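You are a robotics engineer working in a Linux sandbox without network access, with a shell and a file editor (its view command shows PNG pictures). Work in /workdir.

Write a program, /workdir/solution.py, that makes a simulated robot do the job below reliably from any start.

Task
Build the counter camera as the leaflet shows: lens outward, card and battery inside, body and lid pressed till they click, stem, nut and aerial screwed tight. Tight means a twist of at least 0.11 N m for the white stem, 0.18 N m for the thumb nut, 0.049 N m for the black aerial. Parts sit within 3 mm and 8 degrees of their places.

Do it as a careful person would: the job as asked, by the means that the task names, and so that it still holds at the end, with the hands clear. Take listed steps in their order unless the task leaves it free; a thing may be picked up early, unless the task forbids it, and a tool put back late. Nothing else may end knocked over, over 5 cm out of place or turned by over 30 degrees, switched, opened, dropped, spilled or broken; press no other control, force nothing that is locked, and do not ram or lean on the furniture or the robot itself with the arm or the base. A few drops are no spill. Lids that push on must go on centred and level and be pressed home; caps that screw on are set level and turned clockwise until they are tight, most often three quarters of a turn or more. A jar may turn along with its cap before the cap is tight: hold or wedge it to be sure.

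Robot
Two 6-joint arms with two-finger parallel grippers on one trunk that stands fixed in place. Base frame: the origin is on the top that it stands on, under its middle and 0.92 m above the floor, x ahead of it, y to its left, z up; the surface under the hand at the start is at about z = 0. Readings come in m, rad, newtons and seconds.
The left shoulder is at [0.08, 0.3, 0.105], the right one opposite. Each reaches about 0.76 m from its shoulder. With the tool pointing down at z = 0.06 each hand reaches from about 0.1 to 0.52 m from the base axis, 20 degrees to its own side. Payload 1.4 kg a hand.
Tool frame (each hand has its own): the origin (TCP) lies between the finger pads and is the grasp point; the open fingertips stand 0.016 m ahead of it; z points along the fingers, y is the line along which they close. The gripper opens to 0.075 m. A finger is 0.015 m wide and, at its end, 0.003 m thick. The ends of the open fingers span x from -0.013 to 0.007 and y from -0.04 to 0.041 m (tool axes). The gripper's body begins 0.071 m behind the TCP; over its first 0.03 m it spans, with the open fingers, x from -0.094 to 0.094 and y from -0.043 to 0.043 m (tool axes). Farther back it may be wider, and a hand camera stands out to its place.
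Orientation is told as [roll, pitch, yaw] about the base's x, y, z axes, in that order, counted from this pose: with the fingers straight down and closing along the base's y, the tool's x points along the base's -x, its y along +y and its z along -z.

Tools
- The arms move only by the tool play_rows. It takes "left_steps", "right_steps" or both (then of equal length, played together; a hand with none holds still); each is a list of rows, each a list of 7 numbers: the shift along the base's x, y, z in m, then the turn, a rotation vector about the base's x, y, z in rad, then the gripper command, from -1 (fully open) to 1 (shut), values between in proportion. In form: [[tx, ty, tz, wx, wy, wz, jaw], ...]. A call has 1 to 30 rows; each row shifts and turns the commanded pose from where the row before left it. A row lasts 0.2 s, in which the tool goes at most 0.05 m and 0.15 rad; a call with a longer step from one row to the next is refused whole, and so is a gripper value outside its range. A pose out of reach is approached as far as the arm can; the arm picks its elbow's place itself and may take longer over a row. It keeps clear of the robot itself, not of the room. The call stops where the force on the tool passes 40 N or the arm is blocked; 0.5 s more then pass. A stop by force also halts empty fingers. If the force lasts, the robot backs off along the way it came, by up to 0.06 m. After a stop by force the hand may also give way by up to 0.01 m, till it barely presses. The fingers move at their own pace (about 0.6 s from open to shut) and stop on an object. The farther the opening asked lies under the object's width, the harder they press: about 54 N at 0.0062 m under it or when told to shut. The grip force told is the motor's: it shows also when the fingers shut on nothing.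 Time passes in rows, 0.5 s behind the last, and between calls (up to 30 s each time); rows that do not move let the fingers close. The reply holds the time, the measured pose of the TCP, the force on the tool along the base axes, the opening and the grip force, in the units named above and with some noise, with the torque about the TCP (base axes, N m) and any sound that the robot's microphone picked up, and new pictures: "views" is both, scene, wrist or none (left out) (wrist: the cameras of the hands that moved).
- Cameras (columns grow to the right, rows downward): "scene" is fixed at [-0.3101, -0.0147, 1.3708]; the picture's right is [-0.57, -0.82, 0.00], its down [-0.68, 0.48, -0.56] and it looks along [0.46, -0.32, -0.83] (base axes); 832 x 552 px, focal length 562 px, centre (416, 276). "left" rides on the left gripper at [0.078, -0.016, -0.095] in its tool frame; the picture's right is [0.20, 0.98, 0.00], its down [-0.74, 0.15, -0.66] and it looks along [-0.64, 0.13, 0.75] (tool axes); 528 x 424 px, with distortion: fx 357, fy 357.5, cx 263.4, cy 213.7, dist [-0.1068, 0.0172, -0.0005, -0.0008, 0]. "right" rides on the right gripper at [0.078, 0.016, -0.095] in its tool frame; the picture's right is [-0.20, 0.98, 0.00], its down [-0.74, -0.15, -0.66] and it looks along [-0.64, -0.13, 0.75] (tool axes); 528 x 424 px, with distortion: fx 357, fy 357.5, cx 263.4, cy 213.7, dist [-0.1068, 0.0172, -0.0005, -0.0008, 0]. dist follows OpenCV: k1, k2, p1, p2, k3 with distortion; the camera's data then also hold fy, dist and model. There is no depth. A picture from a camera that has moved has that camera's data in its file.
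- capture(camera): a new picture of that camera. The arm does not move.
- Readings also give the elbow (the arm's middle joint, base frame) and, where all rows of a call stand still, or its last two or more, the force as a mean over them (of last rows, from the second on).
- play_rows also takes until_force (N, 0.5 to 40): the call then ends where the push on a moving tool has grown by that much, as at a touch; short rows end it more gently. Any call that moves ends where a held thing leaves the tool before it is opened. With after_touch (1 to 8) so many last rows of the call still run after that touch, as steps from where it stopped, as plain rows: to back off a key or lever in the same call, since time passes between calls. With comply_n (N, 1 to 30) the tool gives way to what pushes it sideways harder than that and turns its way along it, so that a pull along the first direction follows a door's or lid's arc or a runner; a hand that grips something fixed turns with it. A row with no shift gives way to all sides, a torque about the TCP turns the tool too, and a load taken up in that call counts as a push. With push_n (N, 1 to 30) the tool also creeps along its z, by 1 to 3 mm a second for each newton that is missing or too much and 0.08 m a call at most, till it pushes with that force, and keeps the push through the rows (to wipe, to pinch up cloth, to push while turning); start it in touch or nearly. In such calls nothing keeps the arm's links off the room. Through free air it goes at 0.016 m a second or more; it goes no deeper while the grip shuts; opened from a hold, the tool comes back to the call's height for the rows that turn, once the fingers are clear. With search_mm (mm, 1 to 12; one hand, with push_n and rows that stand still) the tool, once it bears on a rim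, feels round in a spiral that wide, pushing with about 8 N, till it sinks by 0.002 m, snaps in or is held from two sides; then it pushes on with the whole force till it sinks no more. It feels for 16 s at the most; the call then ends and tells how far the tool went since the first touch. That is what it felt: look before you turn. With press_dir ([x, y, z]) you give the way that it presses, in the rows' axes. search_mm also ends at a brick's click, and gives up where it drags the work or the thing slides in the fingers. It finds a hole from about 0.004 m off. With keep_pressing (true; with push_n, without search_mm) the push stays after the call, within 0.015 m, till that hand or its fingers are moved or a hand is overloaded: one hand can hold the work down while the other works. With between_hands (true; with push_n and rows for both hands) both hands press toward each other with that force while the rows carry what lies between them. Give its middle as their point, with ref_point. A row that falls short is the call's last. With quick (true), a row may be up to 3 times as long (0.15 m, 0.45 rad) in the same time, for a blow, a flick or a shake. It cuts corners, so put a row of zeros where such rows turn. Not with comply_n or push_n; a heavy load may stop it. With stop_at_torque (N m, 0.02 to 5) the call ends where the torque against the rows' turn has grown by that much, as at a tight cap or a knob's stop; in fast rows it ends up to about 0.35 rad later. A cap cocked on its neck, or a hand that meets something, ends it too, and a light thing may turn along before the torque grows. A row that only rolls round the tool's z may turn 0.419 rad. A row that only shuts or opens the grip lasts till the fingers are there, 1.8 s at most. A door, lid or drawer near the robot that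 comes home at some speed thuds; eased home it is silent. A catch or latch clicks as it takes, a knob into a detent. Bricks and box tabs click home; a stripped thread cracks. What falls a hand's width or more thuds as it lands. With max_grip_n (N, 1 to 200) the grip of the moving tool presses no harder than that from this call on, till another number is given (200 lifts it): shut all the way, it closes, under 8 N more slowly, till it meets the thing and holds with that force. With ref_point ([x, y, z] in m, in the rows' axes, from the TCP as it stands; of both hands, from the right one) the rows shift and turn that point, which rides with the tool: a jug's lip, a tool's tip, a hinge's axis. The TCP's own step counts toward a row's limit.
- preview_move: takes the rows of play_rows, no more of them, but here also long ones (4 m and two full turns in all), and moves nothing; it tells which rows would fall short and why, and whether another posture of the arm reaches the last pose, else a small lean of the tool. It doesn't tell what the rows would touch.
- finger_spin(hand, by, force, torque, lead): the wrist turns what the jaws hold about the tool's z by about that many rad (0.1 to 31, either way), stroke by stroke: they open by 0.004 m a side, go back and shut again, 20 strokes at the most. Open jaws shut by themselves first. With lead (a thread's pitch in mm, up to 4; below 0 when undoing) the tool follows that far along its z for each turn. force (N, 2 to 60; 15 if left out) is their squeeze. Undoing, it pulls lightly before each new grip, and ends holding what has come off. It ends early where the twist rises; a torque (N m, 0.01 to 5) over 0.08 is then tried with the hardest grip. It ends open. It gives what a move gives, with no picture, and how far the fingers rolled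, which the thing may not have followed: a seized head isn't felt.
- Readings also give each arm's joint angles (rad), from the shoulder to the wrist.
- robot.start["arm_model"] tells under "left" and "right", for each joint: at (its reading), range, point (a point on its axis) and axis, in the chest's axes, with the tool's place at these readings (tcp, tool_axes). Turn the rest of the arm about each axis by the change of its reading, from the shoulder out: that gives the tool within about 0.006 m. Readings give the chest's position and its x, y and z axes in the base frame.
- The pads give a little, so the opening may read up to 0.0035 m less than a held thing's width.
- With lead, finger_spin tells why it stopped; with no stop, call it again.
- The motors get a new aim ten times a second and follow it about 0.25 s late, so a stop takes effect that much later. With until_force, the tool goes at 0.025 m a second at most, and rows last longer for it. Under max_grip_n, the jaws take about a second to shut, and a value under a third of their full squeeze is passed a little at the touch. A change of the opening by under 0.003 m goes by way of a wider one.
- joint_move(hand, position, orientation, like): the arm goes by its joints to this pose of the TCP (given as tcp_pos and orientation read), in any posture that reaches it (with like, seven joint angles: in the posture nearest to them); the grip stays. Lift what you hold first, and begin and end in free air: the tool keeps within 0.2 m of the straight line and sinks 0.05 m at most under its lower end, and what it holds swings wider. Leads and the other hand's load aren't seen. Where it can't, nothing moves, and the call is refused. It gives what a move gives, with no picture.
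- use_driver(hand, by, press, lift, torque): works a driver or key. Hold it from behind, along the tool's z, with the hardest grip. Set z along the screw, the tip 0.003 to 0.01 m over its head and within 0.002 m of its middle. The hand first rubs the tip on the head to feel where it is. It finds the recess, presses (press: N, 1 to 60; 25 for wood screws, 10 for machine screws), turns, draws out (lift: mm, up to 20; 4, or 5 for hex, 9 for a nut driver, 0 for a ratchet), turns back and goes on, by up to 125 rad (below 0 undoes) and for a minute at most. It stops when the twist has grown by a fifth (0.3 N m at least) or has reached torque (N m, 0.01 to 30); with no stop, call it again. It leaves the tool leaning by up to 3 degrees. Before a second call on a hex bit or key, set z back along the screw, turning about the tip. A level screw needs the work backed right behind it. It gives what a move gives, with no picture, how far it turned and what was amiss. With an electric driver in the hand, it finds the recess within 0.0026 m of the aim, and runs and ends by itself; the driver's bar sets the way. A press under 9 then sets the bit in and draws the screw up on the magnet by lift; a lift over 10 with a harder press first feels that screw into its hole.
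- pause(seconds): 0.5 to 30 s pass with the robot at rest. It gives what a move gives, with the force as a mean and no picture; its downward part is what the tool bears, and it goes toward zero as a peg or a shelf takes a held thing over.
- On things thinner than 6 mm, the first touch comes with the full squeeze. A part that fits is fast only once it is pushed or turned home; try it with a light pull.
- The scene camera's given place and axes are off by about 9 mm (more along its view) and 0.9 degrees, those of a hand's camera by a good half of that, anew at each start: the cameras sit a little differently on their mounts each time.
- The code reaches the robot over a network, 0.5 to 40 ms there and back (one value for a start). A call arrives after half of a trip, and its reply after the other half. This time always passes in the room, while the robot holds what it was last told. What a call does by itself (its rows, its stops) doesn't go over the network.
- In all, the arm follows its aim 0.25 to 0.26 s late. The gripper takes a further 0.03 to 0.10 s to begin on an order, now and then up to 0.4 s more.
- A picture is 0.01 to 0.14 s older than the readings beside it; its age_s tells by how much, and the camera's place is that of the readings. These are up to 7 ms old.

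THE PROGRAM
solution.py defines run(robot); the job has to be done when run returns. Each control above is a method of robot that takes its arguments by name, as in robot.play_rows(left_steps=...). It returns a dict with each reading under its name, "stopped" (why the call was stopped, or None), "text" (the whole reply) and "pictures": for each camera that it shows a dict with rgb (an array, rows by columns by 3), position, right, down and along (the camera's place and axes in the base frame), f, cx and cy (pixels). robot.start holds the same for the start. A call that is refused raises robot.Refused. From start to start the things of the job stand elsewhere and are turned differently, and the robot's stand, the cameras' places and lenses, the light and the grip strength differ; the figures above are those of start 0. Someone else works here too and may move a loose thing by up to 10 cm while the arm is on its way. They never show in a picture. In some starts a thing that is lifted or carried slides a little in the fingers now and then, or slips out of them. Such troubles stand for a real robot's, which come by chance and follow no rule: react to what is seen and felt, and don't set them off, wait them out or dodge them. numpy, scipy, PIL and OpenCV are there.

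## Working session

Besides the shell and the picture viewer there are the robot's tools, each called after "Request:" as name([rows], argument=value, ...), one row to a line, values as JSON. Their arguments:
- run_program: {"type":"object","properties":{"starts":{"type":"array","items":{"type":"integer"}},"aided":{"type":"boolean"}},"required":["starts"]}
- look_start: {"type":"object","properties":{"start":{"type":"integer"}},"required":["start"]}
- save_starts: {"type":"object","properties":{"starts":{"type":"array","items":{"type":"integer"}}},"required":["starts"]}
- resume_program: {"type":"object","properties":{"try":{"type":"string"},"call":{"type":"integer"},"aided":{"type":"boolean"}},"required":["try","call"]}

Start 0 reads:
t: 0.0
left_tcp_pos: [0.3983, 0.2962, 0.1123]
left_orientation: [-0.005, 0.021, 0.0]
left_contact_force: [1.0, -0.2, 0.1]
left_torque: [0.0, -0.01, -0.01]
left_width: 0.0751
left_gripper_force: 0.0
left_joint angles: [0.007, 0.452, 0.0, 1.323, 1.388, 1.566, 0.007]
left_elbow: [0.1939, 0.3003, 0.3444]
right_tcp_pos: [0.3977, -0.2964, 0.1189]
right_orientation: [0.004, 0.033, 0.001]
right_contact_force: [0.2, 0.4, 0.2]
right_torque: [-0.03, 0.01, 0.0]
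right_width: 0.0751
right_gripper_force: 0.1
right_joint angles: [0.009, 0.463, 0.0, 1.285, 1.428, 1.567, 0.005]
right_elbow: [0.1998, -0.2976, 0.3389]
chest position: [0.0003, 0.0, 0.1048]
chest axes: [[1.0, 0.0, 0.0], [0.0, 1.0, 0.0], [0.0, 0.0, 1.0]]
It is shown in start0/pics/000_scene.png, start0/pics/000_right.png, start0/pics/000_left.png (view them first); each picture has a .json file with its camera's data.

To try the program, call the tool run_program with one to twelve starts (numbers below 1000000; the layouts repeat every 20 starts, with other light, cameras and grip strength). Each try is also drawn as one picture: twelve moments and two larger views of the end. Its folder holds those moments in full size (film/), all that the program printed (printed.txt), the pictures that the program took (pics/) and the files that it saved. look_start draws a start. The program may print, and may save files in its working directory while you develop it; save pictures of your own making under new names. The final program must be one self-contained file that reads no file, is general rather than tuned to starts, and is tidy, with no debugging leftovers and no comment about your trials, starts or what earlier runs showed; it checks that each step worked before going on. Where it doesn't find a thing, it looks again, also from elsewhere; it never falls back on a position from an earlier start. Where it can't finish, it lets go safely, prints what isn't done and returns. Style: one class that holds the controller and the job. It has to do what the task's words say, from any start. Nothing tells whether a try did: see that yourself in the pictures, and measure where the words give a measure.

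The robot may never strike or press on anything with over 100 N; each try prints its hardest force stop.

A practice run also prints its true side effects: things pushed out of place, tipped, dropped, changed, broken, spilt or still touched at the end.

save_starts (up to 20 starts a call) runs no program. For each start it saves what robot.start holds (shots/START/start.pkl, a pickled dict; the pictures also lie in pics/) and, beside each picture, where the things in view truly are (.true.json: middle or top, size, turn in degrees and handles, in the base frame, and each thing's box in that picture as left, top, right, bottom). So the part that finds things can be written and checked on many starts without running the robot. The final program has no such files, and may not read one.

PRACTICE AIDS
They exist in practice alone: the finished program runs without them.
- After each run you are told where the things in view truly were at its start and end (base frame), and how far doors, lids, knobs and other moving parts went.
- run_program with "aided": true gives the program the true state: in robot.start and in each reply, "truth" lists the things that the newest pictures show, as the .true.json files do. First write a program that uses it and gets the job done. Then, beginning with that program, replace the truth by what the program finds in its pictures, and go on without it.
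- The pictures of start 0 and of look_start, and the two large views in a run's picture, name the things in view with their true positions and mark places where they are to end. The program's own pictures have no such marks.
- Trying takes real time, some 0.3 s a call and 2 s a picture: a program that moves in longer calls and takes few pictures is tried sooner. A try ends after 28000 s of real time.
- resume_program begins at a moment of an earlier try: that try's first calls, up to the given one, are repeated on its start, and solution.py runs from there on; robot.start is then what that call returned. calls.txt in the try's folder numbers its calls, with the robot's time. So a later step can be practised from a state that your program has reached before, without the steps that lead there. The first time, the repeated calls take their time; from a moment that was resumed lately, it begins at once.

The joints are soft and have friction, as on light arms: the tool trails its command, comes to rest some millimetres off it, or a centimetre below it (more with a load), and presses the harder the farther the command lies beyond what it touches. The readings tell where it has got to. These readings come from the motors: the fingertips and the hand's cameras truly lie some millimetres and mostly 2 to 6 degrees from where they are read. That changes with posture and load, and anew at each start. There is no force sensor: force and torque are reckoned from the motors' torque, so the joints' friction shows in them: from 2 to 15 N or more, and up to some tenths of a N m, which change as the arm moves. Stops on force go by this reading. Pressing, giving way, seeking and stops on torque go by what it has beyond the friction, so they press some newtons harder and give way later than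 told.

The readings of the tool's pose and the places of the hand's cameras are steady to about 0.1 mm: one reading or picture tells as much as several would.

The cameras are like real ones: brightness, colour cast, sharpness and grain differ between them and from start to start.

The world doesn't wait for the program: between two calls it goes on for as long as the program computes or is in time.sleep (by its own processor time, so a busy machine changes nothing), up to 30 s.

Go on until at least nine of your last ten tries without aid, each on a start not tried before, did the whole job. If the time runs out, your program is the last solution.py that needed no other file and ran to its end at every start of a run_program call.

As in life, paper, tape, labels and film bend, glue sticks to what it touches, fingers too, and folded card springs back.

```bash
cd /workdir; ls -laR . | head -60; cat start0/pics/*.json; nproc; free -g; python3 --version; pip list 2>/dev/null
```

```text
.:
total 16
drwxr-xr-x  4 agent agent 4096 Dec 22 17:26 .
drwxr-xr-x 22 root  root  4096 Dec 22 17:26 ..
drwxr-xr-x  2 agent agent 4096 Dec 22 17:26 pics
drwxr-xr-x  3 agent agent 4096 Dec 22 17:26 start0

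./pics:
total 8
drwxr-xr-x 2 agent agent 4096 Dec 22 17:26 .
drwxr-xr-x 4 agent agent 4096 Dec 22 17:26 ..

./start0:
total 12
drwxr-xr-x 3 agent agent 4096 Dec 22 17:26 .
drwxr-xr-x 4 agent agent 4096 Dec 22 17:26 ..
drwxr-xr-x 2 agent agent 4096 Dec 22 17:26 pics

./start0/pics:
total 1152
drwxr-xr-x 2 agent agent   4096 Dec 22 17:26 .
drwxr-xr-x 3 agent agent   4096 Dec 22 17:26 ..
-rw-r--r-- 1 agent agent    279 Jan  1  1970 000_left.json
-rw-r--r-- 1 agent agent 255748 Jan  1  1970 000_left.png
-rw-r--r-- 1 agent agent    281 Jan  1  1970 000_right.json
-rw-r--r-- 1 agent agent 256289 Jan  1  1970 000_right.png
-rw-r--r-- 1 agent agent    200 Jan  1  1970 000_scene.json
-rw-r--r-- 1 agent agent 643031 Jan  1  1970 000_scene.png
{"position": [0.3234, 0.2806, 0.2086], "right": [-0.2034, 0.9791, -0.0025], "down": [0.7507, 0.1576, 0.6415], "along": [0.6286, 0.1285, -0.7671], "f": 357.0, "cx": 263.4, "cy": 213.7, "fy": 357.5, "dist": [-0.1068, 0.0172, -0.0005, -0.0008, 0], "model": "radial", "age_s": 0.105}{"position": [0.3234, -0.2803, 0.2155], "right": [0.2006, 0.9797, -0.0047], "down": [0.7591, -0.1524, 0.6329], "along": [0.6193, -0.1306, -0.7742], "f": 357.0, "cx": 263.4, "cy": 213.7, "fy": 357.5, "dist": [-0.1068, 0.0172, -0.0005, -0.0008, 0], "model": "radial", "age_s": 0.076}{"position": [-0.3101, -0.0147, 1.3708], "right": [-0.572, -0.8202, 0.0], "down": [-0.6815, 0.4752, -0.5565], "along": [0.4565, -0.3184, -0.8308], "f": 561.7, "cx": 416.0, "cy": 276.0, "age_s": 0.102}2
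               total        used        free      shared  buff/cache   available
Mem:               3           0           3           0           0           3
Swap:              0           0           0
Python 3.13.15
```

View /workdir/start0/pics/000_scene.png

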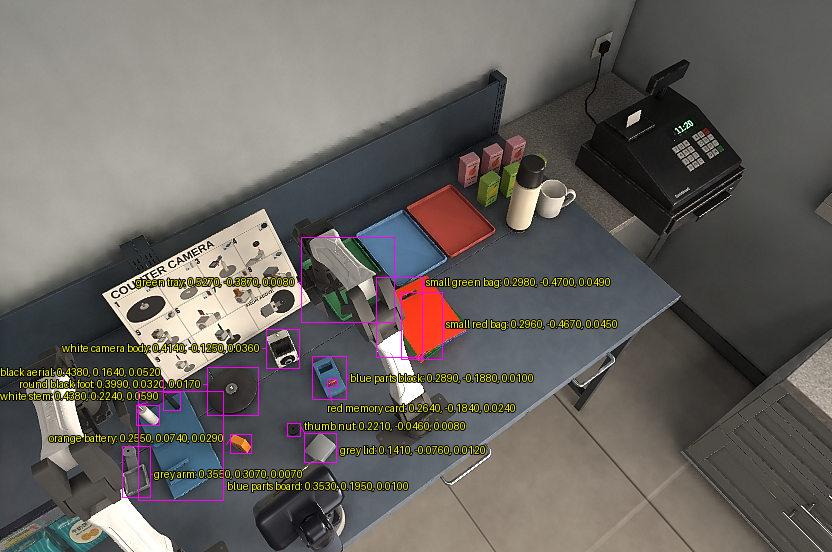

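View /workdir/start0/pics/000_right.png

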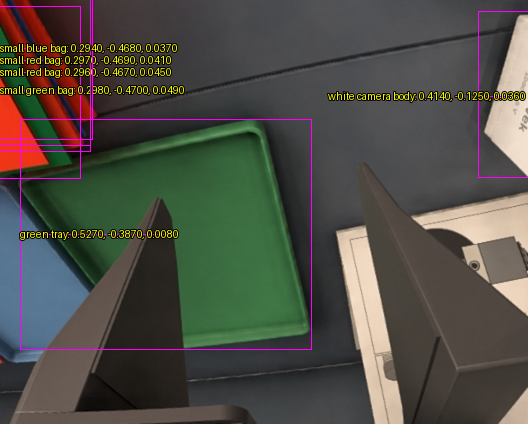

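View /workdir/start0/pics/000_left.png

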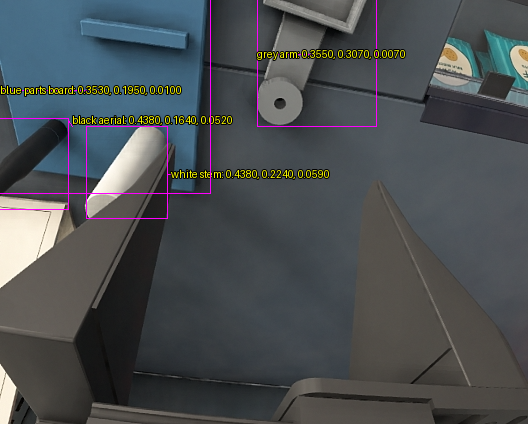

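Request:
save_starts(starts=[0,1,2,3,4,5,6,7,8,9,10,11,12,13,14,15,16,17,18,19])

```text
shots/0: start.pkl, pics/000_scene.true.json, pics/000_right.true.json, pics/000_left.true.json
shots/1: start.pkl, pics/000_scene.true.json, pics/000_right.true.json, pics/000_left.true.json
shots/2: start.pkl, pics/000_scene.true.json, pics/000_right.true.json, pics/000_left.true.json
shots/3: start.pkl, pics/000_scene.true.json, pics/000_right.true.json, pics/000_left.true.json
shots/4: start.pkl, pics/000_scene.true.json, pics/000_right.true.json, pics/000_left.true.json
shots/5: start.pkl, pics/000_scene.true.json, pics/000_right.true.json, pics/000_left.true.json
shots/6: start.pkl, pics/000_scene.true.json, pics/000_right.true.json, pics/000_left.true.json
shots/7: start.pkl, pics/000_scene.true.json, pics/000_right.true.json, pics/000_left.true.json
shots/8: start.pkl, pics/000_scene.true.json, pics/000_right.true.json, pics/000_left.true.json
shots/9: start.pkl, pics/000_scene.true.json, pics/000_right.true.json, pics/000_left.true.json
shots/10: start.pkl, pics/000_scene.true.json, pics/000_right.true.json, pics/000_left.true.json
shots/11: start.pkl, pics/000_scene.true.json, pics/000_right.true.json, pics/000_left.true.json
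shots/12: start.pkl, pics/000_scene.true.json, pics/000_right.true.json, pics/000_left.true.json
shots/13: start.pkl, pics/000_scene.true.json, pics/000_right.true.json, pics/000_left.true.json
shots/14: start.pkl, pics/000_scene.true.json, pics/000_right.true.json, pics/000_left.true.json
shots/15: start.pkl, pics/000_scene.true.json, pics/000_right.true.json, pics/000_left.true.json
shots/16: start.pkl, pics/000_scene.true.json, pics/000_right.true.json, pics/000_left.true.json
shots/17: start.pkl, pics/000_scene.true.json, pics/000_right.true.json, pics/000_left.true.json
shots/18: start.pkl, pics/000_scene.true.json, pics/000_right.true.json, pics/000_left.true.json
shots/19: start.pkl, pics/000_scene.true.json, pics/000_right.true.json, pics/000_left.true.json
```

```bash
cd /workdir; ls -R shots | head -40; cat shots/0/pics/*scene*.true.json; python3 -c "
import numpy, scipy, cv2, PIL; print(numpy.__version__, scipy.__version__, cv2.__version__, PIL.__version__)"; python3 -c "import matplotlib" ; python3 -c "import torch"; python3 -c "import sklearn"; which gcc g++
```

```text
shots:
0
1
10
11
12
13
14
15
16
17
18
19
2
3
4
5
6
7
8
9

shots/0:
pics
start.pkl

shots/0/pics:
000_left.json
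000_left.png
000_left.true.json
000_right.json
000_right.png
000_right.true.json
000_scene.json
000_scene.png
000_scene.true.json

shots/1:
pics
start.pkl
{"time_s": 0.0, "things": [{"name": "round black foot", "centre": [0.399, 0.032, 0.017], "size": [0.124, 0.124, 0.034], "yaw": -63.0, "tilt": 0, "foot_top_z": [0.0, 0.034], "box": [207, 367, 258, 415]}, {"name": "grey arm", "centre": [0.355, 0.307, 0.007], "size": [0.049, 0.114, 0.014], "yaw": -98.0, "tilt": 0, "foot_top_z": [0.0, 0.014], "box": [122, 446, 150, 497]}, {"name": "red memory card", "centre": [0.264, -0.184, 0.024], "size": [0.024, 0.002, 0.032], "yaw": -98.0, "tilt": 0, "foot_top_z": [0.008, 0.04], "box": [327, 379, 337, 387]}, {"name": "orange battery", "centre": [0.255, 0.074, 0.029], "size": [0.034, 0.018, 0.057], "yaw": 33.0, "tilt": 0, "foot_top_z": [0.0, 0.057], "box": [230, 434, 251, 453]}, {"name": "white stem", "centre": [0.438, 0.224, 0.059], "size": [0.022, 0.022, 0.101], "yaw": -90.0, "tilt": 0, "foot_top_z": [0.008, 0.109], "box": [136, 405, 159, 425]}, {"name": "thumb nut", "centre": [0.221, -0.046, 0.008], "size": [0.03, 0.03, 0.015], "yaw": 156.0, "tilt": 0, "foot_top_z": [0.0, 0.015], "box": [287, 423, 300, 436]}, {"name": "white camera body", "centre": [0.414, -0.125, 0.036], "size": [0.056, 0.076, 0.072], "yaw": -98.0, "tilt": 0, "foot_top_z": [0.0, 0.072], "box": [266, 329, 299, 368]}, {"name": "grey lid", "centre": [0.141, -0.076, 0.012], "size": [0.056, 0.05, 0.023], "yaw": 108.0, "tilt": 0, "foot_top_z": [0.0, 0.023], "box": [304, 433, 336, 462]}, {"name": "black aerial", "centre": [0.438, 0.164, 0.052], "size": [0.014, 0.014, 0.088], "yaw": -90.0, "tilt": 0, "foot_top_z": [0.008, 0.096], "box": [163, 392, 180, 410]}, {"name": "blue parts board", "centre": [0.353, 0.195, 0.01], "size":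 [0.12, 0.24, 0.02], "yaw": -90.0, "tilt": 0, "foot_top_z": [0.0, 0.02], "box": [138, 391, 223, 500]}, {"name": "blue parts block", "centre": [0.289, -0.188, 0.01], "size": [0.052, 0.1, 0.02], "yaw": -98.0, "tilt": 0, "foot_top_z": [0.0, 0.02], "box": [312, 356, 346, 399]}, {"name": "green tray", "centre": [0.527, -0.387, 0.008], "size": [0.178, 0.232, 0.016], "yaw": -90.0, "tilt": 0, "foot_top_z": [0.0, 0.016], "box": [301, 237, 394, 322]}, {"name": "small green bag", "centre": [0.298, -0.47, 0.049], "corners": [[0.394, -0.401, 0.048], [0.194, -0.388, 0.049], [0.184, -0.538, 0.049], [0.384, -0.551, 0.048]], "top_z": 0.049, "own_corners": [[0.194, -0.388, 0.049], [0.184, -0.538, 0.049], [0.384, -0.551, 0.048], [0.394, -0.401, 0.048]], "lies_open": 1.0, "box": [376, 277, 422, 357]}, {"name": "small red bag", "centre": [0.296, -0.467, 0.045], "corners": [[0.386, -0.542, 0.044], [0.387, -0.392, 0.044], [0.187, -0.392, 0.044], [0.186, -0.542, 0.045]], "top_z": 0.045, "own_corners": [[0.187, -0.392, 0.044], [0.186, -0.542, 0.045], [0.386, -0.542, 0.044], [0.387, -0.392, 0.044]], "lies_open": 1.0, "box": [401, 292, 442, 359]}, {"name": "small red bag", "centre": [0.297, -0.469, 0.041], "corners": [[0.388, -0.544, 0.04], [0.387, -0.394, 0.04], [0.187, -0.394, 0.041], [0.188, -0.544, 0.041]], "top_z": 0.041, "own_corners": [[0.187, -0.394, 0.041], [0.188, -0.544, 0.041], [0.388, -0.544, 0.04], [0.387, -0.394, 0.04]], "lies_open": 1.0}, {"name": "small blue bag", "centre": [0.294, -0.468, 0.037], "corners": [[0.385, -0.543, 0.036], [0.385, -0.393, 0.036], [0.185, -0.394, 0.037], [0.185, -0.544, 0.036]], "top_z": 0.037, "own_corners": [[0.185, -0.394, 0.037], [0.185, -0.544, 0.036], [0.385, -0.543, 0.036], [0.385, -0.393, 0.036]], "lies_open": 1.0}]}2.3.5 1.16.1 4.12.0 12.3.0Traceback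 (most recent call last):
  File "<string>", line 1, in <module>
    import matplotlib
ModuleNotFoundError: No module named 'matplotlib'
Traceback (most recent call last):
  File "<string>", line 1, in <module>
    import torch
ModuleNotFoundError: No module named 'torch'
Traceback (most recent call last):
  File "<string>", line 1, in <module>
    import sklearn
ModuleNotFoundError: No module named 'sklearn'
which: no gcc in (/usr/local/sbin:/usr/local/bin:/usr/sbin:/usr/bin:/sbin:/bin)
which: no g++ in (/usr/local/sbin:/usr/local/bin:/usr/sbin:/usr/bin:/sbin:/bin)
```

```bash
cd /workdir; cat > tab.py <<'E'
import json,pickle
names=["round black foot","grey arm","red memory card","orange battery","white stem","thumb nut","white camera body","grey lid","black aerial","blue parts board","blue parts block"]
for s in range(20):
    T={}
    for c in ['scene','left','right']:
        for t in json.load(open(f'shots/{s}/pics/000_{c}.true.json'))['things']:
            T.setdefault(t['name'],t)
    print('---',s, [n for n in T if n not in names])
    for n in names:
        if n in T:
            t=T[n]; print('  %-20s'%n,t['centre'],t['size'],t['yaw'],t['tilt'], {k:v for k,v in t.items() if k not in('name','centre','size','yaw','tilt','foot_top_z','box')})
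        else: print('  ',n,'missing')
E
python3 tab.py; python3 -c "
import pickle
s=pickle.load(open('shots/0/start.pkl','rb'))
for k,v in s.items():
    if k!='pictures': print(k,v)
print({k:{a:(b if a!='rgb' else b.shape) for a,b in v.items()} for k,v in s['pictures'].items()})
"
```

```text
--- 0 ['green tray', 'small green bag', 'small red bag', 'small blue bag']
  round black foot     [0.399, 0.032, 0.017] [0.124, 0.124, 0.034] -63.0 0 {}
  grey arm             [0.355, 0.307, 0.007] [0.049, 0.114, 0.014] -98.0 0 {}
  red memory card      [0.264, -0.184, 0.024] [0.024, 0.002, 0.032] -98.0 0 {}
  orange battery       [0.255, 0.074, 0.029] [0.034, 0.018, 0.057] 33.0 0 {}
  white stem           [0.438, 0.224, 0.059] [0.022, 0.022, 0.101] -90.0 0 {}
  thumb nut            [0.221, -0.046, 0.008] [0.03, 0.03, 0.015] 156.0 0 {}
  white camera body    [0.414, -0.125, 0.036] [0.056, 0.076, 0.072] -98.0 0 {}
  grey lid             [0.141, -0.076, 0.012] [0.056, 0.05, 0.023] 108.0 0 {}
  black aerial         [0.438, 0.164, 0.052] [0.014, 0.014, 0.088] -90.0 0 {}
  blue parts board     [0.353, 0.195, 0.01] [0.12, 0.24, 0.02] -90.0 0 {}
  blue parts block     [0.289, -0.188, 0.01] [0.052, 0.1, 0.02] -98.0 0 {}
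--- 1 ['green tray', 'small green bag', 'small red bag', 'small blue bag']
  round black foot     [0.35, 0.02, 0.017] [0.124, 0.124, 0.034] -90.0 0 {}
  grey arm             [0.22, 0.256, 0.015] [0.049, 0.114, 0.014] 95.0 8 {}
   red memory card missing
  orange battery       [0.461, -0.004, 0.029] [0.034, 0.018, 0.057] 64.0 0 {}
  white stem           [0.45, 0.261, 0.059] [0.022, 0.022, 0.101] -93.0 0 {}
  thumb nut            [0.232, -0.072, 0.008] [0.03, 0.03, 0.015] 66.0 0 {}
  white camera body    [0.443, -0.161, 0.036] [0.056, 0.076, 0.072] -115.0 0 {}
  grey lid             [0.112, -0.016, 0.012] [0.056, 0.05, 0.023] 112.0 0 {}
  black aerial         [0.446, 0.202, 0.052] [0.014, 0.014, 0.088] -93.0 0 {}
  blue parts board     [0.363, 0.236, 0.01] [0.12, 0.24, 0.02] -93.0 0 {}
  blue parts block     [0.272, -0.169, 0.01] [0.052, 0.1, 0.02] -56.0 0 {}
--- 2 ['green tray', 'small green bag', 'small red bag', 'small blue bag']
  round black foot     [0.348, 0.098, 0.017] [0.124, 0.124, 0.034] 89.0 0 {}
  grey arm             [0.337, 0.355, 0.007] [0.049, 0.114, 0.014] 83.0 0 {}
  red memory card      [0.228, -0.127, 0.024] [0.024, 0.002, 0.032] -100.0 0 {}
  orange battery       [0.146, -0.123, 0.029] [0.034, 0.018, 0.057] 154.0 0 {}
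  white stem           [0.385, 0.275, 0.059] [0.022, 0.022, 0.101] -90.0 0 {}
  thumb nut            [0.17, 0.122, 0.008] [0.03, 0.03, 0.015] -82.0 0 {}
  white camera body    [0.419, -0.078, 0.036] [0.056, 0.076, 0.072] -34.0 0 {}
  grey lid             [0.259, -0.051, 0.012] [0.056, 0.05, 0.023] 180.0 0 {}
  black aerial         [0.385, 0.215, 0.052] [0.014, 0.014, 0.088] -90.0 0 {}
  blue parts board     [0.3, 0.245, 0.01] [0.12, 0.24, 0.02] -90.0 0 {}
   blue parts block missing
--- 3 ['green tray', 'small green bag', 'small red bag', 'small blue bag']
  round black foot     [0.169, -0.007, 0.017] [0.124, 0.124, 0.034] 91.0 0 {}
  grey arm             [0.409, -0.025, 0.007] [0.049, 0.114, 0.014] 89.0 0 {}
  red memory card      [0.196, -0.137, 0.024] [0.024, 0.002, 0.032] -93.0 0 {}
  orange battery       [0.484, -0.176, 0.029] [0.034, 0.018, 0.057] 105.0 0 {}
  white stem           [0.404, 0.21, 0.059] [0.022, 0.022, 0.101] -90.0 0 {}
  thumb nut            [0.295, 0.295, 0.008] [0.03, 0.03, 0.015] -108.0 0 {}
  white camera body    [0.41, -0.151, 0.036] [0.056, 0.076, 0.072] 65.0 0 {}
  grey lid             [0.469, 0.049, 0.012] [0.056, 0.05, 0.023] -166.0 0 {}
  black aerial         [0.405, 0.15, 0.052] [0.014, 0.014, 0.088] -90.0 0 {}
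  blue parts board     [0.32, 0.18, 0.01] [0.12, 0.24, 0.02] -90.0 0 {}
   blue parts block missing
--- 4 ['green tray', 'small green bag', 'small red bag', 'small blue bag']
  round black foot     [0.391, -0.035, 0.017] [0.124, 0.124, 0.034] 10.0 0 {}
  grey arm             [0.231, 0.299, 0.022] [0.049, 0.114, 0.014] 3.0 18 {}
  red memory card      [0.165, -0.087, 0.024] [0.024, 0.002, 0.032] -116.0 0 {}
  orange battery       [0.267, 0.064, 0.029] [0.034, 0.018, 0.057] -180.0 0 {}
  white stem           [0.407, 0.27, 0.059] [0.022, 0.022, 0.101] -92.0 0 {}
  thumb nut            [0.562, 0.235, 0.008] [0.03, 0.03, 0.015] 159.0 0 {}
  white camera body    [0.444, -0.197, 0.036] [0.056, 0.076, 0.072] -92.0 0 {}
  grey lid             [0.283, -0.289, 0.012] [0.056, 0.05, 0.023] -116.0 0 {}
  black aerial         [0.405, 0.21, 0.052] [0.014, 0.014, 0.088] -92.0 0 {}
  blue parts board     [0.321, 0.243, 0.01] [0.12, 0.24, 0.02] -92.0 0 {}
   blue parts block missing
--- 5 ['green tray', 'small green bag', 'small red bag', 'small blue bag']
  round black foot     [0.293, 0.109, 0.017] [0.124, 0.124, 0.034] -75.0 0 {}
  grey arm             [0.137, 0.134, 0.007] [0.049, 0.114, 0.014] -127.0 0 {}
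   red memory card missing
  orange battery       [0.103, -0.032, 0.029] [0.034, 0.018, 0.057] 31.0 0 {}
  white stem           [0.38, 0.323, 0.059] [0.022, 0.022, 0.101] -97.0 0 {}
  thumb nut            [0.326, 0.454, 0.008] [0.03, 0.03, 0.015] -86.0 0 {}
  white camera body    [0.4, -0.084, 0.036] [0.056, 0.076, 0.072] -97.0 0 {}
  grey lid             [0.232, -0.209, 0.012] [0.056, 0.05, 0.023] 153.0 0 {}
  black aerial         [0.373, 0.263, 0.052] [0.014, 0.014, 0.088] -97.0 0 {}
  blue parts board     [0.292, 0.303, 0.01] [0.12, 0.24, 0.02] -97.0 0 {}
   blue parts block missing
--- 6 ['green tray', 'small green bag', 'small red bag', 'small blue bag']
  round black foot     [0.377, -0.007, 0.017] [0.124, 0.124, 0.034] -113.0 0 {}
  grey arm             [0.228, 0.314, 0.016] [0.049, 0.114, 0.014] -157.0 9 {}
  red memory card      [0.269, -0.167, 0.024] [0.024, 0.002, 0.032] -115.0 0 {}
  orange battery       [0.205, -0.036, 0.029] [0.034, 0.018, 0.057] 166.0 0 {}
  white stem           [0.411, 0.275, 0.059] [0.022, 0.022, 0.101] -82.0 0 {}
  thumb nut            [0.248, 0.076, 0.008] [0.03, 0.03, 0.015] 178.0 0 {}
  white camera body    [0.425, -0.207, 0.036] [0.056, 0.076, 0.072] 38.0 0 {}
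  grey lid             [0.19, -0.287, 0.012] [0.056, 0.05, 0.023] -179.0 0 {}
  black aerial         [0.419, 0.216, 0.052] [0.014, 0.014, 0.088] -82.0 0 {}
  blue parts board     [0.331, 0.234, 0.01] [0.12, 0.24, 0.02] -82.0 0 {}
  blue parts block     [0.293, -0.178, 0.01] [0.052, 0.1, 0.02] -115.0 0 {}
--- 7 ['small green bag', 'small red bag', 'green tray', 'small blue bag']
  round black foot     [0.317, 0.051, 0.017] [0.124, 0.124, 0.034] -68.0 0 {}
  grey arm             [0.288, 0.228, 0.015] [0.049, 0.114, 0.014] -100.0 13 {}
  red memory card      [0.264, -0.103, 0.024] [0.024, 0.002, 0.032] -117.0 0 {}
  orange battery       [0.179, 0.035, 0.029] [0.034, 0.018, 0.057] -133.0 0 {}
  white stem           [0.419, 0.274, 0.059] [0.022, 0.022, 0.101] -113.0 0 {}
  thumb nut            [0.519, 0.283, 0.008] [0.03, 0.03, 0.015] 104.0 0 {}
  white camera body    [0.475, -0.042, 0.036] [0.056, 0.076, 0.072] 5.0 0 {}
  grey lid             [0.469, 0.123, 0.012] [0.056, 0.05, 0.023] -83.0 0 {}
  black aerial         [0.396, 0.218, 0.052] [0.014, 0.014, 0.088] -113.0 0 {}
  blue parts board     [0.329, 0.279, 0.01] [0.12, 0.24, 0.02] -113.0 0 {}
   blue parts block missing
--- 8 ['green tray', 'small green bag', 'small red bag', 'small blue bag']
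  round black foot     [0.195, 0.018, 0.017] [0.124, 0.124, 0.034] -160.0 0 {}
  grey arm             [0.371, 0.116, 0.013] [0.049, 0.114, 0.014] 1.0 6 {}
  red memory card      [0.229, -0.207, 0.024] [0.024, 0.002, 0.032] -77.0 0 {}
  orange battery       [0.345, -0.03, 0.029] [0.034, 0.018, 0.057] 30.0 0 {}
  white stem           [0.447, 0.229, 0.059] [0.022, 0.022, 0.101] -85.0 0 {}
  thumb nut            [0.528, 0.319, 0.008] [0.03, 0.03, 0.015] -129.0 0 {}
  white camera body    [0.456, -0.095, 0.036] [0.056, 0.076, 0.072] -132.0 0 {}
  grey lid             [0.328, -0.099, 0.012] [0.056, 0.05, 0.023] -134.0 0 {}
  black aerial         [0.452, 0.169, 0.052] [0.014, 0.014, 0.088] -85.0 0 {}
  blue parts board     [0.365, 0.192, 0.01] [0.12, 0.24, 0.02] -85.0 0 {}
  blue parts block     [0.254, -0.201, 0.01] [0.052, 0.1, 0.02] -77.0 0 {}
--- 9 ['green tray', 'small green bag', 'small red bag', 'small blue bag']
  round black foot     [0.153, -0.034, 0.017] [0.124, 0.124, 0.034] 30.0 0 {}
  grey arm             [0.26, 0.227, 0.023] [0.049, 0.114, 0.014] 126.0 8 {}
  red memory card      [0.191, -0.193, 0.024] [0.024, 0.002, 0.032] -95.0 0 {}
  orange battery       [0.275, -0.11, 0.029] [0.034, 0.018, 0.057] 70.0 0 {}
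  white stem           [0.394, 0.26, 0.059] [0.022, 0.022, 0.101] -74.0 0 {}
  thumb nut            [0.368, 0.163, 0.016] [0.03, 0.03, 0.015] 77.0 0 {}
  white camera body    [0.391, -0.212, 0.036] [0.056, 0.076, 0.072] 68.0 0 {}
  grey lid             [0.409, -0.075, 0.012] [0.056, 0.05, 0.023] -13.0 0 {}
  black aerial         [0.411, 0.202, 0.052] [0.014, 0.014, 0.088] -74.0 0 {}
  blue parts board     [0.321, 0.207, 0.01] [0.12, 0.24, 0.02] -74.0 0 {}
  blue parts block     [0.216, -0.195, 0.01] [0.052, 0.1, 0.02] -95.0 0 {}
--- 10 ['green tray', 'small green bag', 'small red bag', 'small blue bag']
  round black foot     [0.289, 0.112, 0.017] [0.124, 0.124, 0.034] -89.0 0 {}
  grey arm             [0.204, 0.278, 0.018] [0.049, 0.114, 0.014] -19.0 8 {}
   red memory card missing
  orange battery       [0.23, -0.029, 0.029] [0.034, 0.018, 0.057] 122.0 0 {}
  white stem           [0.361, 0.323, 0.059] [0.022, 0.022, 0.101] -99.0 0 {}
  thumb nut            [0.388, 0.071, 0.008] [0.03, 0.03, 0.015] 159.0 0 {}
  white camera body    [0.414, -0.041, 0.036] [0.056, 0.076, 0.072] 172.0 0 {}
  grey lid             [0.145, -0.045, 0.012] [0.056, 0.05, 0.023] 42.0 0 {}
  black aerial         [0.352, 0.263, 0.052] [0.014, 0.014, 0.088] -99.0 0 {}
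  blue parts board     [0.272, 0.306, 0.01] [0.12, 0.24, 0.02] -99.0 0 {}
   blue parts block missing
--- 11 ['green tray', 'small green bag', 'small red bag', 'small blue bag']
  round black foot     [0.393, -0.034, 0.017] [0.124, 0.124, 0.034] 66.0 0 {}
  grey arm             [0.223, 0.097, 0.007] [0.049, 0.114, 0.014] -15.0 0 {}
  red memory card      [0.278, -0.226, 0.024] [0.024, 0.002, 0.032] -91.0 0 {}
  orange battery       [0.467, 0.099, 0.029] [0.034, 0.018, 0.057] 148.0 0 {}
  white stem           [0.452, 0.233, 0.059] [0.022, 0.022, 0.101] -91.0 0 {}
   thumb nut missing
  white camera body    [0.469, -0.2, 0.036] [0.056, 0.076, 0.072] -148.0 0 {}
  grey lid             [0.133, -0.063, 0.012] [0.056, 0.05, 0.023] 130.0 0 {}
  black aerial         [0.452, 0.173, 0.052] [0.014, 0.014, 0.088] -91.0 0 {}
  blue parts board     [0.367, 0.203, 0.01] [0.12, 0.24, 0.02] -91.0 0 {}
  blue parts block     [0.304, -0.226, 0.01] [0.052, 0.1, 0.02] -91.0 0 {}
--- 12 ['green tray', 'small green bag', 'small red bag', 'small blue bag']
  round black foot     [0.33, 0.012, 0.017] [0.124, 0.124, 0.034] -70.0 0 {}
  grey arm             [0.361, 0.221, 0.015] [0.049, 0.114, 0.014] 174.0 0 {}
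  red memory card      [0.158, -0.07, 0.024] [0.024, 0.002, 0.032] -90.0 0 {}
   orange battery missing
  white stem           [0.46, 0.243, 0.059] [0.022, 0.022, 0.101] -87.0 0 {}
  thumb nut            [0.217, 0.156, 0.008] [0.03, 0.03, 0.015] -98.0 0 {}
  white camera body    [0.471, -0.118, 0.036] [0.056, 0.076, 0.072] 97.0 0 {}
  grey lid             [0.151, 0.081, 0.012] [0.056, 0.05, 0.023] 180.0 0 {}
  black aerial         [0.463, 0.183, 0.052] [0.014, 0.014, 0.088] -87.0 0 {}
  blue parts board     [0.376, 0.209, 0.01] [0.12, 0.24, 0.02] -87.0 0 {}
   blue parts block missing
--- 13 ['small green bag', 'small red bag', 'green tray', 'small blue bag']
  round black foot     [0.17, 0.008, 0.017] [0.124, 0.124, 0.034] 101.0 0 {}
  grey arm             [0.438, 0.078, 0.007] [0.049, 0.114, 0.014] 38.0 0 {}
  red memory card      [0.285, -0.137, 0.024] [0.024, 0.002, 0.032] -112.0 0 {}
  orange battery       [0.301, 0.082, 0.029] [0.034, 0.018, 0.057] -136.0 0 {}
  white stem           [0.444, 0.271, 0.059] [0.022, 0.022, 0.101] -108.0 0 {}
  thumb nut            [0.525, 0.227, 0.008] [0.03, 0.03, 0.015] 167.0 0 {}
  white camera body    [0.458, -0.073, 0.036] [0.056, 0.076, 0.072] -27.0 0 {}
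  grey lid             [0.209, -0.24, 0.012] [0.056, 0.05, 0.023] 81.0 0 {}
  black aerial         [0.426, 0.214, 0.052] [0.014, 0.014, 0.088] -108.0 0 {}
  blue parts board     [0.354, 0.268, 0.01] [0.12, 0.24, 0.02] -108.0 0 {}
   blue parts block missing
--- 14 ['small green bag', 'small red bag', 'green tray', 'small blue bag']
  round black foot     [0.344, 0.077, 0.017] [0.124, 0.124, 0.034] -92.0 0 {}
  grey arm             [0.244, 0.233, 0.016] [0.049, 0.114, 0.014] 128.0 10 {}
  red memory card      [0.131, -0.017, 0.024] [0.024, 0.002, 0.032] -90.0 0 {}
  orange battery       [0.437, -0.142, 0.029] [0.034, 0.018, 0.057] 135.0 0 {}
  white stem           [0.437, 0.334, 0.059] [0.022, 0.022, 0.101] -77.0 0 {}
  thumb nut            [0.352, 0.313, 0.016] [0.03, 0.03, 0.015] 103.0 0 {}
  white camera body    [0.469, -0.059, 0.036] [0.056, 0.076, 0.072] -159.0 0 {}
  grey lid             [0.231, 0.074, 0.012] [0.056, 0.05, 0.023] -170.0 0 {}
  black aerial         [0.45, 0.276, 0.052] [0.014, 0.014, 0.088] -77.0 0 {}
  blue parts board     [0.361, 0.286, 0.01] [0.12, 0.24, 0.02] -77.0 0 {}
   blue parts block missing
--- 15 ['green tray', 'small green bag', 'small red bag', 'small blue bag']
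  round black foot     [0.228, 0.002, 0.017] [0.124, 0.124, 0.034] 177.0 0 {}
  grey arm             [0.258, 0.329, 0.02] [0.049, 0.114, 0.014] -128.0 18 {}
  red memory card      [0.222, -0.166, 0.024] [0.024, 0.002, 0.032] -79.0 0 {}
  orange battery       [0.281, 0.115, 0.029] [0.034, 0.018, 0.057] 95.0 0 {}
  white stem           [0.413, 0.246, 0.059] [0.022, 0.022, 0.101] -107.0 0 {}
  thumb nut            [0.136, 0.104, 0.008] [0.03, 0.03, 0.015] 138.0 0 {}
  white camera body    [0.423, -0.133, 0.036] [0.056, 0.076, 0.072] -169.0 0 {}
  grey lid             [0.069, -0.133, 0.012] [0.056, 0.05, 0.023] -55.0 0 {}
  black aerial         [0.395, 0.189, 0.052] [0.014, 0.014, 0.088] -107.0 0 {}
  blue parts board     [0.323, 0.243, 0.01] [0.12, 0.24, 0.02] -107.0 0 {}
   blue parts block missing
--- 16 ['green tray', 'small green bag', 'small red bag', 'small blue bag']
  round black foot     [0.335, 0.026, 0.017] [0.124, 0.124, 0.034] -92.0 0 {}
  grey arm             [0.272, 0.186, 0.023] [0.049, 0.114, 0.014] 64.0 8 {}
  red memory card      [0.278, -0.238, 0.024] [0.024, 0.002, 0.032] -78.0 0 {}
  orange battery       [0.116, -0.11, 0.029] [0.034, 0.018, 0.057] -96.0 0 {}
  white stem           [0.404, 0.259, 0.059] [0.022, 0.022, 0.101] -74.0 0 {}
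  thumb nut            [0.506, 0.22, 0.008] [0.03, 0.03, 0.015] -108.0 0 {}
  white camera body    [0.427, -0.096, 0.036] [0.056, 0.076, 0.072] -61.0 0 {}
  grey lid             [0.217, 0.052, 0.012] [0.056, 0.05, 0.023] -60.0 0 {}
  black aerial         [0.42, 0.201, 0.052] [0.014, 0.014, 0.088] -74.0 0 {}
  blue parts board     [0.33, 0.206, 0.01] [0.12, 0.24, 0.02] -74.0 0 {}
  blue parts block     [0.303, -0.233, 0.01] [0.052, 0.1, 0.02] -78.0 0 {}
--- 17 ['green tray', 'small green bag', 'small red bag', 'small blue bag']
  round black foot     [0.249, 0.012, 0.017] [0.124, 0.124, 0.034] 27.0 0 {}
  grey arm             [0.324, 0.301, 0.023] [0.049, 0.114, 0.014] -79.0 0 {}
  red memory card      [0.276, -0.245, 0.024] [0.024, 0.002, 0.032] -65.0 0 {}
  orange battery       [0.304, -0.137, 0.029] [0.034, 0.018, 0.057] -65.0 0 {}
  white stem           [0.437, 0.232, 0.059] [0.022, 0.022, 0.101] -114.0 0 {}
  thumb nut            [0.43, -0.06, 0.008] [0.03, 0.03, 0.015] 164.0 0 {}
  white camera body    [0.453, -0.144, 0.036] [0.056, 0.076, 0.072] -119.0 0 {}
  grey lid             [0.432, 0.028, 0.012] [0.056, 0.05, 0.023] -11.0 0 {}
  black aerial         [0.413, 0.178, 0.052] [0.014, 0.014, 0.088] -114.0 0 {}
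  blue parts board     [0.347, 0.239, 0.01] [0.12, 0.24, 0.02] -114.0 0 {}
  blue parts block     [0.3, -0.234, 0.01] [0.052, 0.1, 0.02] -65.0 0 {}
--- 18 ['green tray', 'small green bag', 'small red bag', 'small blue bag']
  round black foot     [0.268, 0.063, 0.017] [0.124, 0.124, 0.034] -101.0 0 {}
  grey arm             [0.324, 0.352, 0.007] [0.049, 0.114, 0.014] 69.0 0 {}
  red memory card      [0.236, -0.105, 0.024] [0.024, 0.002, 0.032] -102.0 0 {}
  orange battery       [0.165, -0.11, 0.029] [0.034, 0.018, 0.057] 60.0 0 {}
  white stem           [0.376, 0.249, 0.059] [0.022, 0.022, 0.101] -96.0 0 {}
  thumb nut            [0.398, 0.002, 0.008] [0.03, 0.03, 0.015] -18.0 0 {}
  white camera body    [0.381, -0.101, 0.036] [0.056, 0.076, 0.072] -17.0 0 {}
  grey lid             [0.089, 0.136, 0.012] [0.056, 0.05, 0.023] 48.0 0 {}
  black aerial         [0.37, 0.19, 0.052] [0.014, 0.014, 0.088] -96.0 0 {}
  blue parts board     [0.289, 0.228, 0.01] [0.12, 0.24, 0.02] -96.0 0 {}
   blue parts block missing
--- 19 ['green tray', 'small green bag', 'small red bag', 'small blue bag']
  round black foot     [0.392, -0.012, 0.017] [0.124, 0.124, 0.034] 78.0 0 {}
  grey arm             [0.256, 0.34, 0.01] [0.049, 0.114, 0.014] 62.0 8 {}
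   red memory card missing
  orange battery       [0.171, -0.199, 0.029] [0.034, 0.018, 0.057] -98.0 0 {}
  white stem           [0.437, 0.26, 0.059] [0.022, 0.022, 0.101] -91.0 0 {}
  thumb nut            [0.259, -0.01, 0.008] [0.03, 0.03, 0.015] 46.0 0 {}
  white camera body    [0.417, -0.191, 0.036] [0.056, 0.076, 0.072] 100.0 0 {}
  grey lid             [0.16, 0.09, 0.012] [0.056, 0.05, 0.023] -102.0 0 {}
  black aerial         [0.436, 0.2, 0.052] [0.014, 0.014, 0.088] -91.0 0 {}
  blue parts board     [0.352, 0.231, 0.01] [0.12, 0.24, 0.02] -91.0 0 {}
   blue parts block missing
stopped None
text t: 0.0
left_tcp_pos: [0.3983, 0.2962, 0.1123]
left_orientation: [-0.005, 0.021, 0.0]
left_contact_force: [1.0, -0.2, 0.1]
left_torque: [0.0, -0.01, -0.01]
left_width: 0.0751
left_gripper_force: 0.0
left_joint angles: [0.007, 0.452, 0.0, 1.323, 1.388, 1.566, 0.007]
left_elbow: [0.1939, 0.3003, 0.3444]
right_tcp_pos: [0.3977, -0.2964, 0.1189]
right_orientation: [0.004, 0.033, 0.001]
right_contact_force: [0.2, 0.4, 0.2]
right_torque: [-0.03, 0.01, 0.0]
right_width: 0.0751
right_gripper_force: 0.1
right_joint angles: [0.009, 0.463, 0.0, 1.285, 1.428, 1.567, 0.005]
right_elbow: [0.1998, -0.2976, 0.3389]
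chest position: [0.0003, 0.0, 0.1048]
chest axes: [[1.0, 0.0, 0.0], [0.0, 1.0, 0.0], [0.0, 0.0, 1.0]]
t 0.0
left_tcp_pos [0.3983, 0.2962, 0.1123]
left_orientation [-0.005, 0.021, 0.0]
left_contact_force [1.0, -0.2, 0.1]
left_torque [0.0, -0.01, -0.01]
left_width 0.0751
left_gripper_force 0.0
left_joint angles [0.007, 0.452, 0.0, 1.323, 1.388, 1.566, 0.007]
left_elbow [0.1939, 0.3003, 0.3444]
right_tcp_pos [0.3977, -0.2964, 0.1189]
right_orientation [0.004, 0.033, 0.001]
right_contact_force [0.2, 0.4, 0.2]
right_torque [-0.03, 0.01, 0.0]
right_width 0.0751
right_gripper_force 0.1
right_joint angles [0.009, 0.463, 0.0, 1.285, 1.428, 1.567, 0.005]
right_elbow [0.1998, -0.2976, 0.3389]
chest position [0.0003, 0.0, 0.1048]
chest axes [[1.0, 0.0, 0.0], [0.0, 1.0, 0.0], [0.0, 0.0, 1.0]]
arm_model {'left': {'at': [0.00733, 0.45152, 0.0, 1.32331, 1.38684, 1.56521, 0.00768], 'range': [[-2.58309, 3.01942], [-1.53589, 2.05949], [0.0, 0.0], [0.03491, 3.05433], [-1.53589, 1.53589], [0.03491, 3.10669], [-2.05949, 2.05949]], 'point': [[0.06, 0.3, -0.0409], [0.08, 0.2998, 0.0], [0.08, 0.2998, 0.0], [0.1952, 0.299, 0.2376], [0.4473, 0.2971, 0.2467], [0.4853, 0.2969, 0.1719], [0.445, 0.297, 0.1374]], 'axis': [[0.0, 0.0, -1.0], [0.0074, 1.0, 0.0], [0.0, 0.0, 0.0], [0.0074, 1.0, 0.0], [0.0074, 1.0, 0.0], [0.9998, -0.0074, -0.0202], [0.0202, 0.0053, 0.9998]], 'slides': [False, False, False, False, False, False, False], 'tcp': [0.3984, 0.2962, 0.0073], 'tool_axes': [[-0.9998, -0.0002, 0.0202], [-0.0003, 1.0, -0.0053], [-0.0202, -0.0053, -0.9998]]}, 'right': {'at': [0.00803, 0.46234, 0.0, 1.28474, 1.42716, 1.56765, 0.00611], 'range': [[-2.58309, 3.01942], [-1.53589, 2.05949], [0.0, 0.0], [0.03491, 3.05433], [-1.53589, 1.53589], [0.03491, 3.10669], [-2.05949, 2.05949]], 'point': [[0.06, -0.3, -0.0409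], [0.08, -0.2998, 0.0], [0.08, -0.2998, 0.0], [0.1978, -0.2989, 0.2363], [0.4495, -0.2969, 0.2524], [0.4865, -0.2966, 0.1771], [0.4459, -0.2968, 0.1432]], 'axis': [[0.0, 0.0, 1.0], [-0.008, 1.0, 0.0], [0.0, 0.0, 0.0], [-0.008, 1.0, 0.0], [-0.008, 1.0, 0.0], [-0.9994, -0.008, 0.0328], [-0.0328, 0.0028, -0.9995]], 'slides': [False, False, False, False, False, False, False], 'tcp': [0.3976, -0.2965, 0.0137], 'tool_axes': [[-0.9995, -0.002, 0.0328], [-0.0019, 1.0, 0.0029], [-0.0328, 0.0028, -0.9995]]}}
{'scene': {'position': array([-0.3101, -0.0147,  1.3708]), 'right': array([-0.572 , -0.8202,  0.    ]), 'down': array([-0.6815,  0.4752, -0.5565]), 'along': array([ 0.4565, -0.3184, -0.8308]), 'f': 561.7, 'cx': 416.0, 'cy': 276.0, 'age_s': 0.102, 'rgb': (552, 832, 3)}, 'right': {'position': array([ 0.3234, -0.2803,  0.2155]), 'right': array([ 0.2006,  0.9797, -0.0047]), 'down': array([ 0.7591, -0.1524,  0.6329]), 'along': array([ 0.6193, -0.1306, -0.7742]), 'f': 357.0, 'cx': 263.4, 'cy': 213.7, 'fy': 357.5, 'dist': array([-0.1068,  0.0172, -0.0005, -0.0008,  0.    ]), 'model': 'radial', 'age_s': 0.076, 'rgb': (424, 528, 3)}, 'left': {'position': array([0.3234, 0.2806, 0.2086]), 'right': array([-0.2034,  0.9791, -0.0025]), 'down': array([0.7507, 0.1576, 0.6415]), 'along': array([ 0.6286,  0.1285, -0.7671]), 'f': 357.0, 'cx': 263.4, 'cy': 213.7, 'fy': 357.5, 'dist': array([-0.1068,  0.0172, -0.0005, -0.0008,  0.    ]), 'model': 'radial', 'age_s': 0.105, 'rgb': (424, 528, 3)}}
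```

```bash
cd /workdir; mkdir -p v; python3 -c "
from PIL import Image
ims=[Image.open(f'shots/{s}/pics/000_scene.png') for s in range(20)]
print([i.size for i in ims])
for k in range(5):
    M=Image.new('RGB',(832*2,552*2))
    for j in range(4): M.paste(ims[k*4+j],((j%2)*832,(j//2)*552))
    M.save(f'v/scenes{k}.png')
ims[0].crop((80,190,360,520)).resize((1120,1320),Image.LANCZOS).save('v/s0crop.png')
"
```

```text
[(832, 552), (832, 552), (832, 552), (832, 552), (832, 552), (832, 552), (832, 552), (832, 552), (832, 552), (832, 552), (832, 552), (832, 552), (832, 552), (832, 552), (832, 552), (832, 552), (832, 552), (832, 552), (832, 552), (832, 552)]
```

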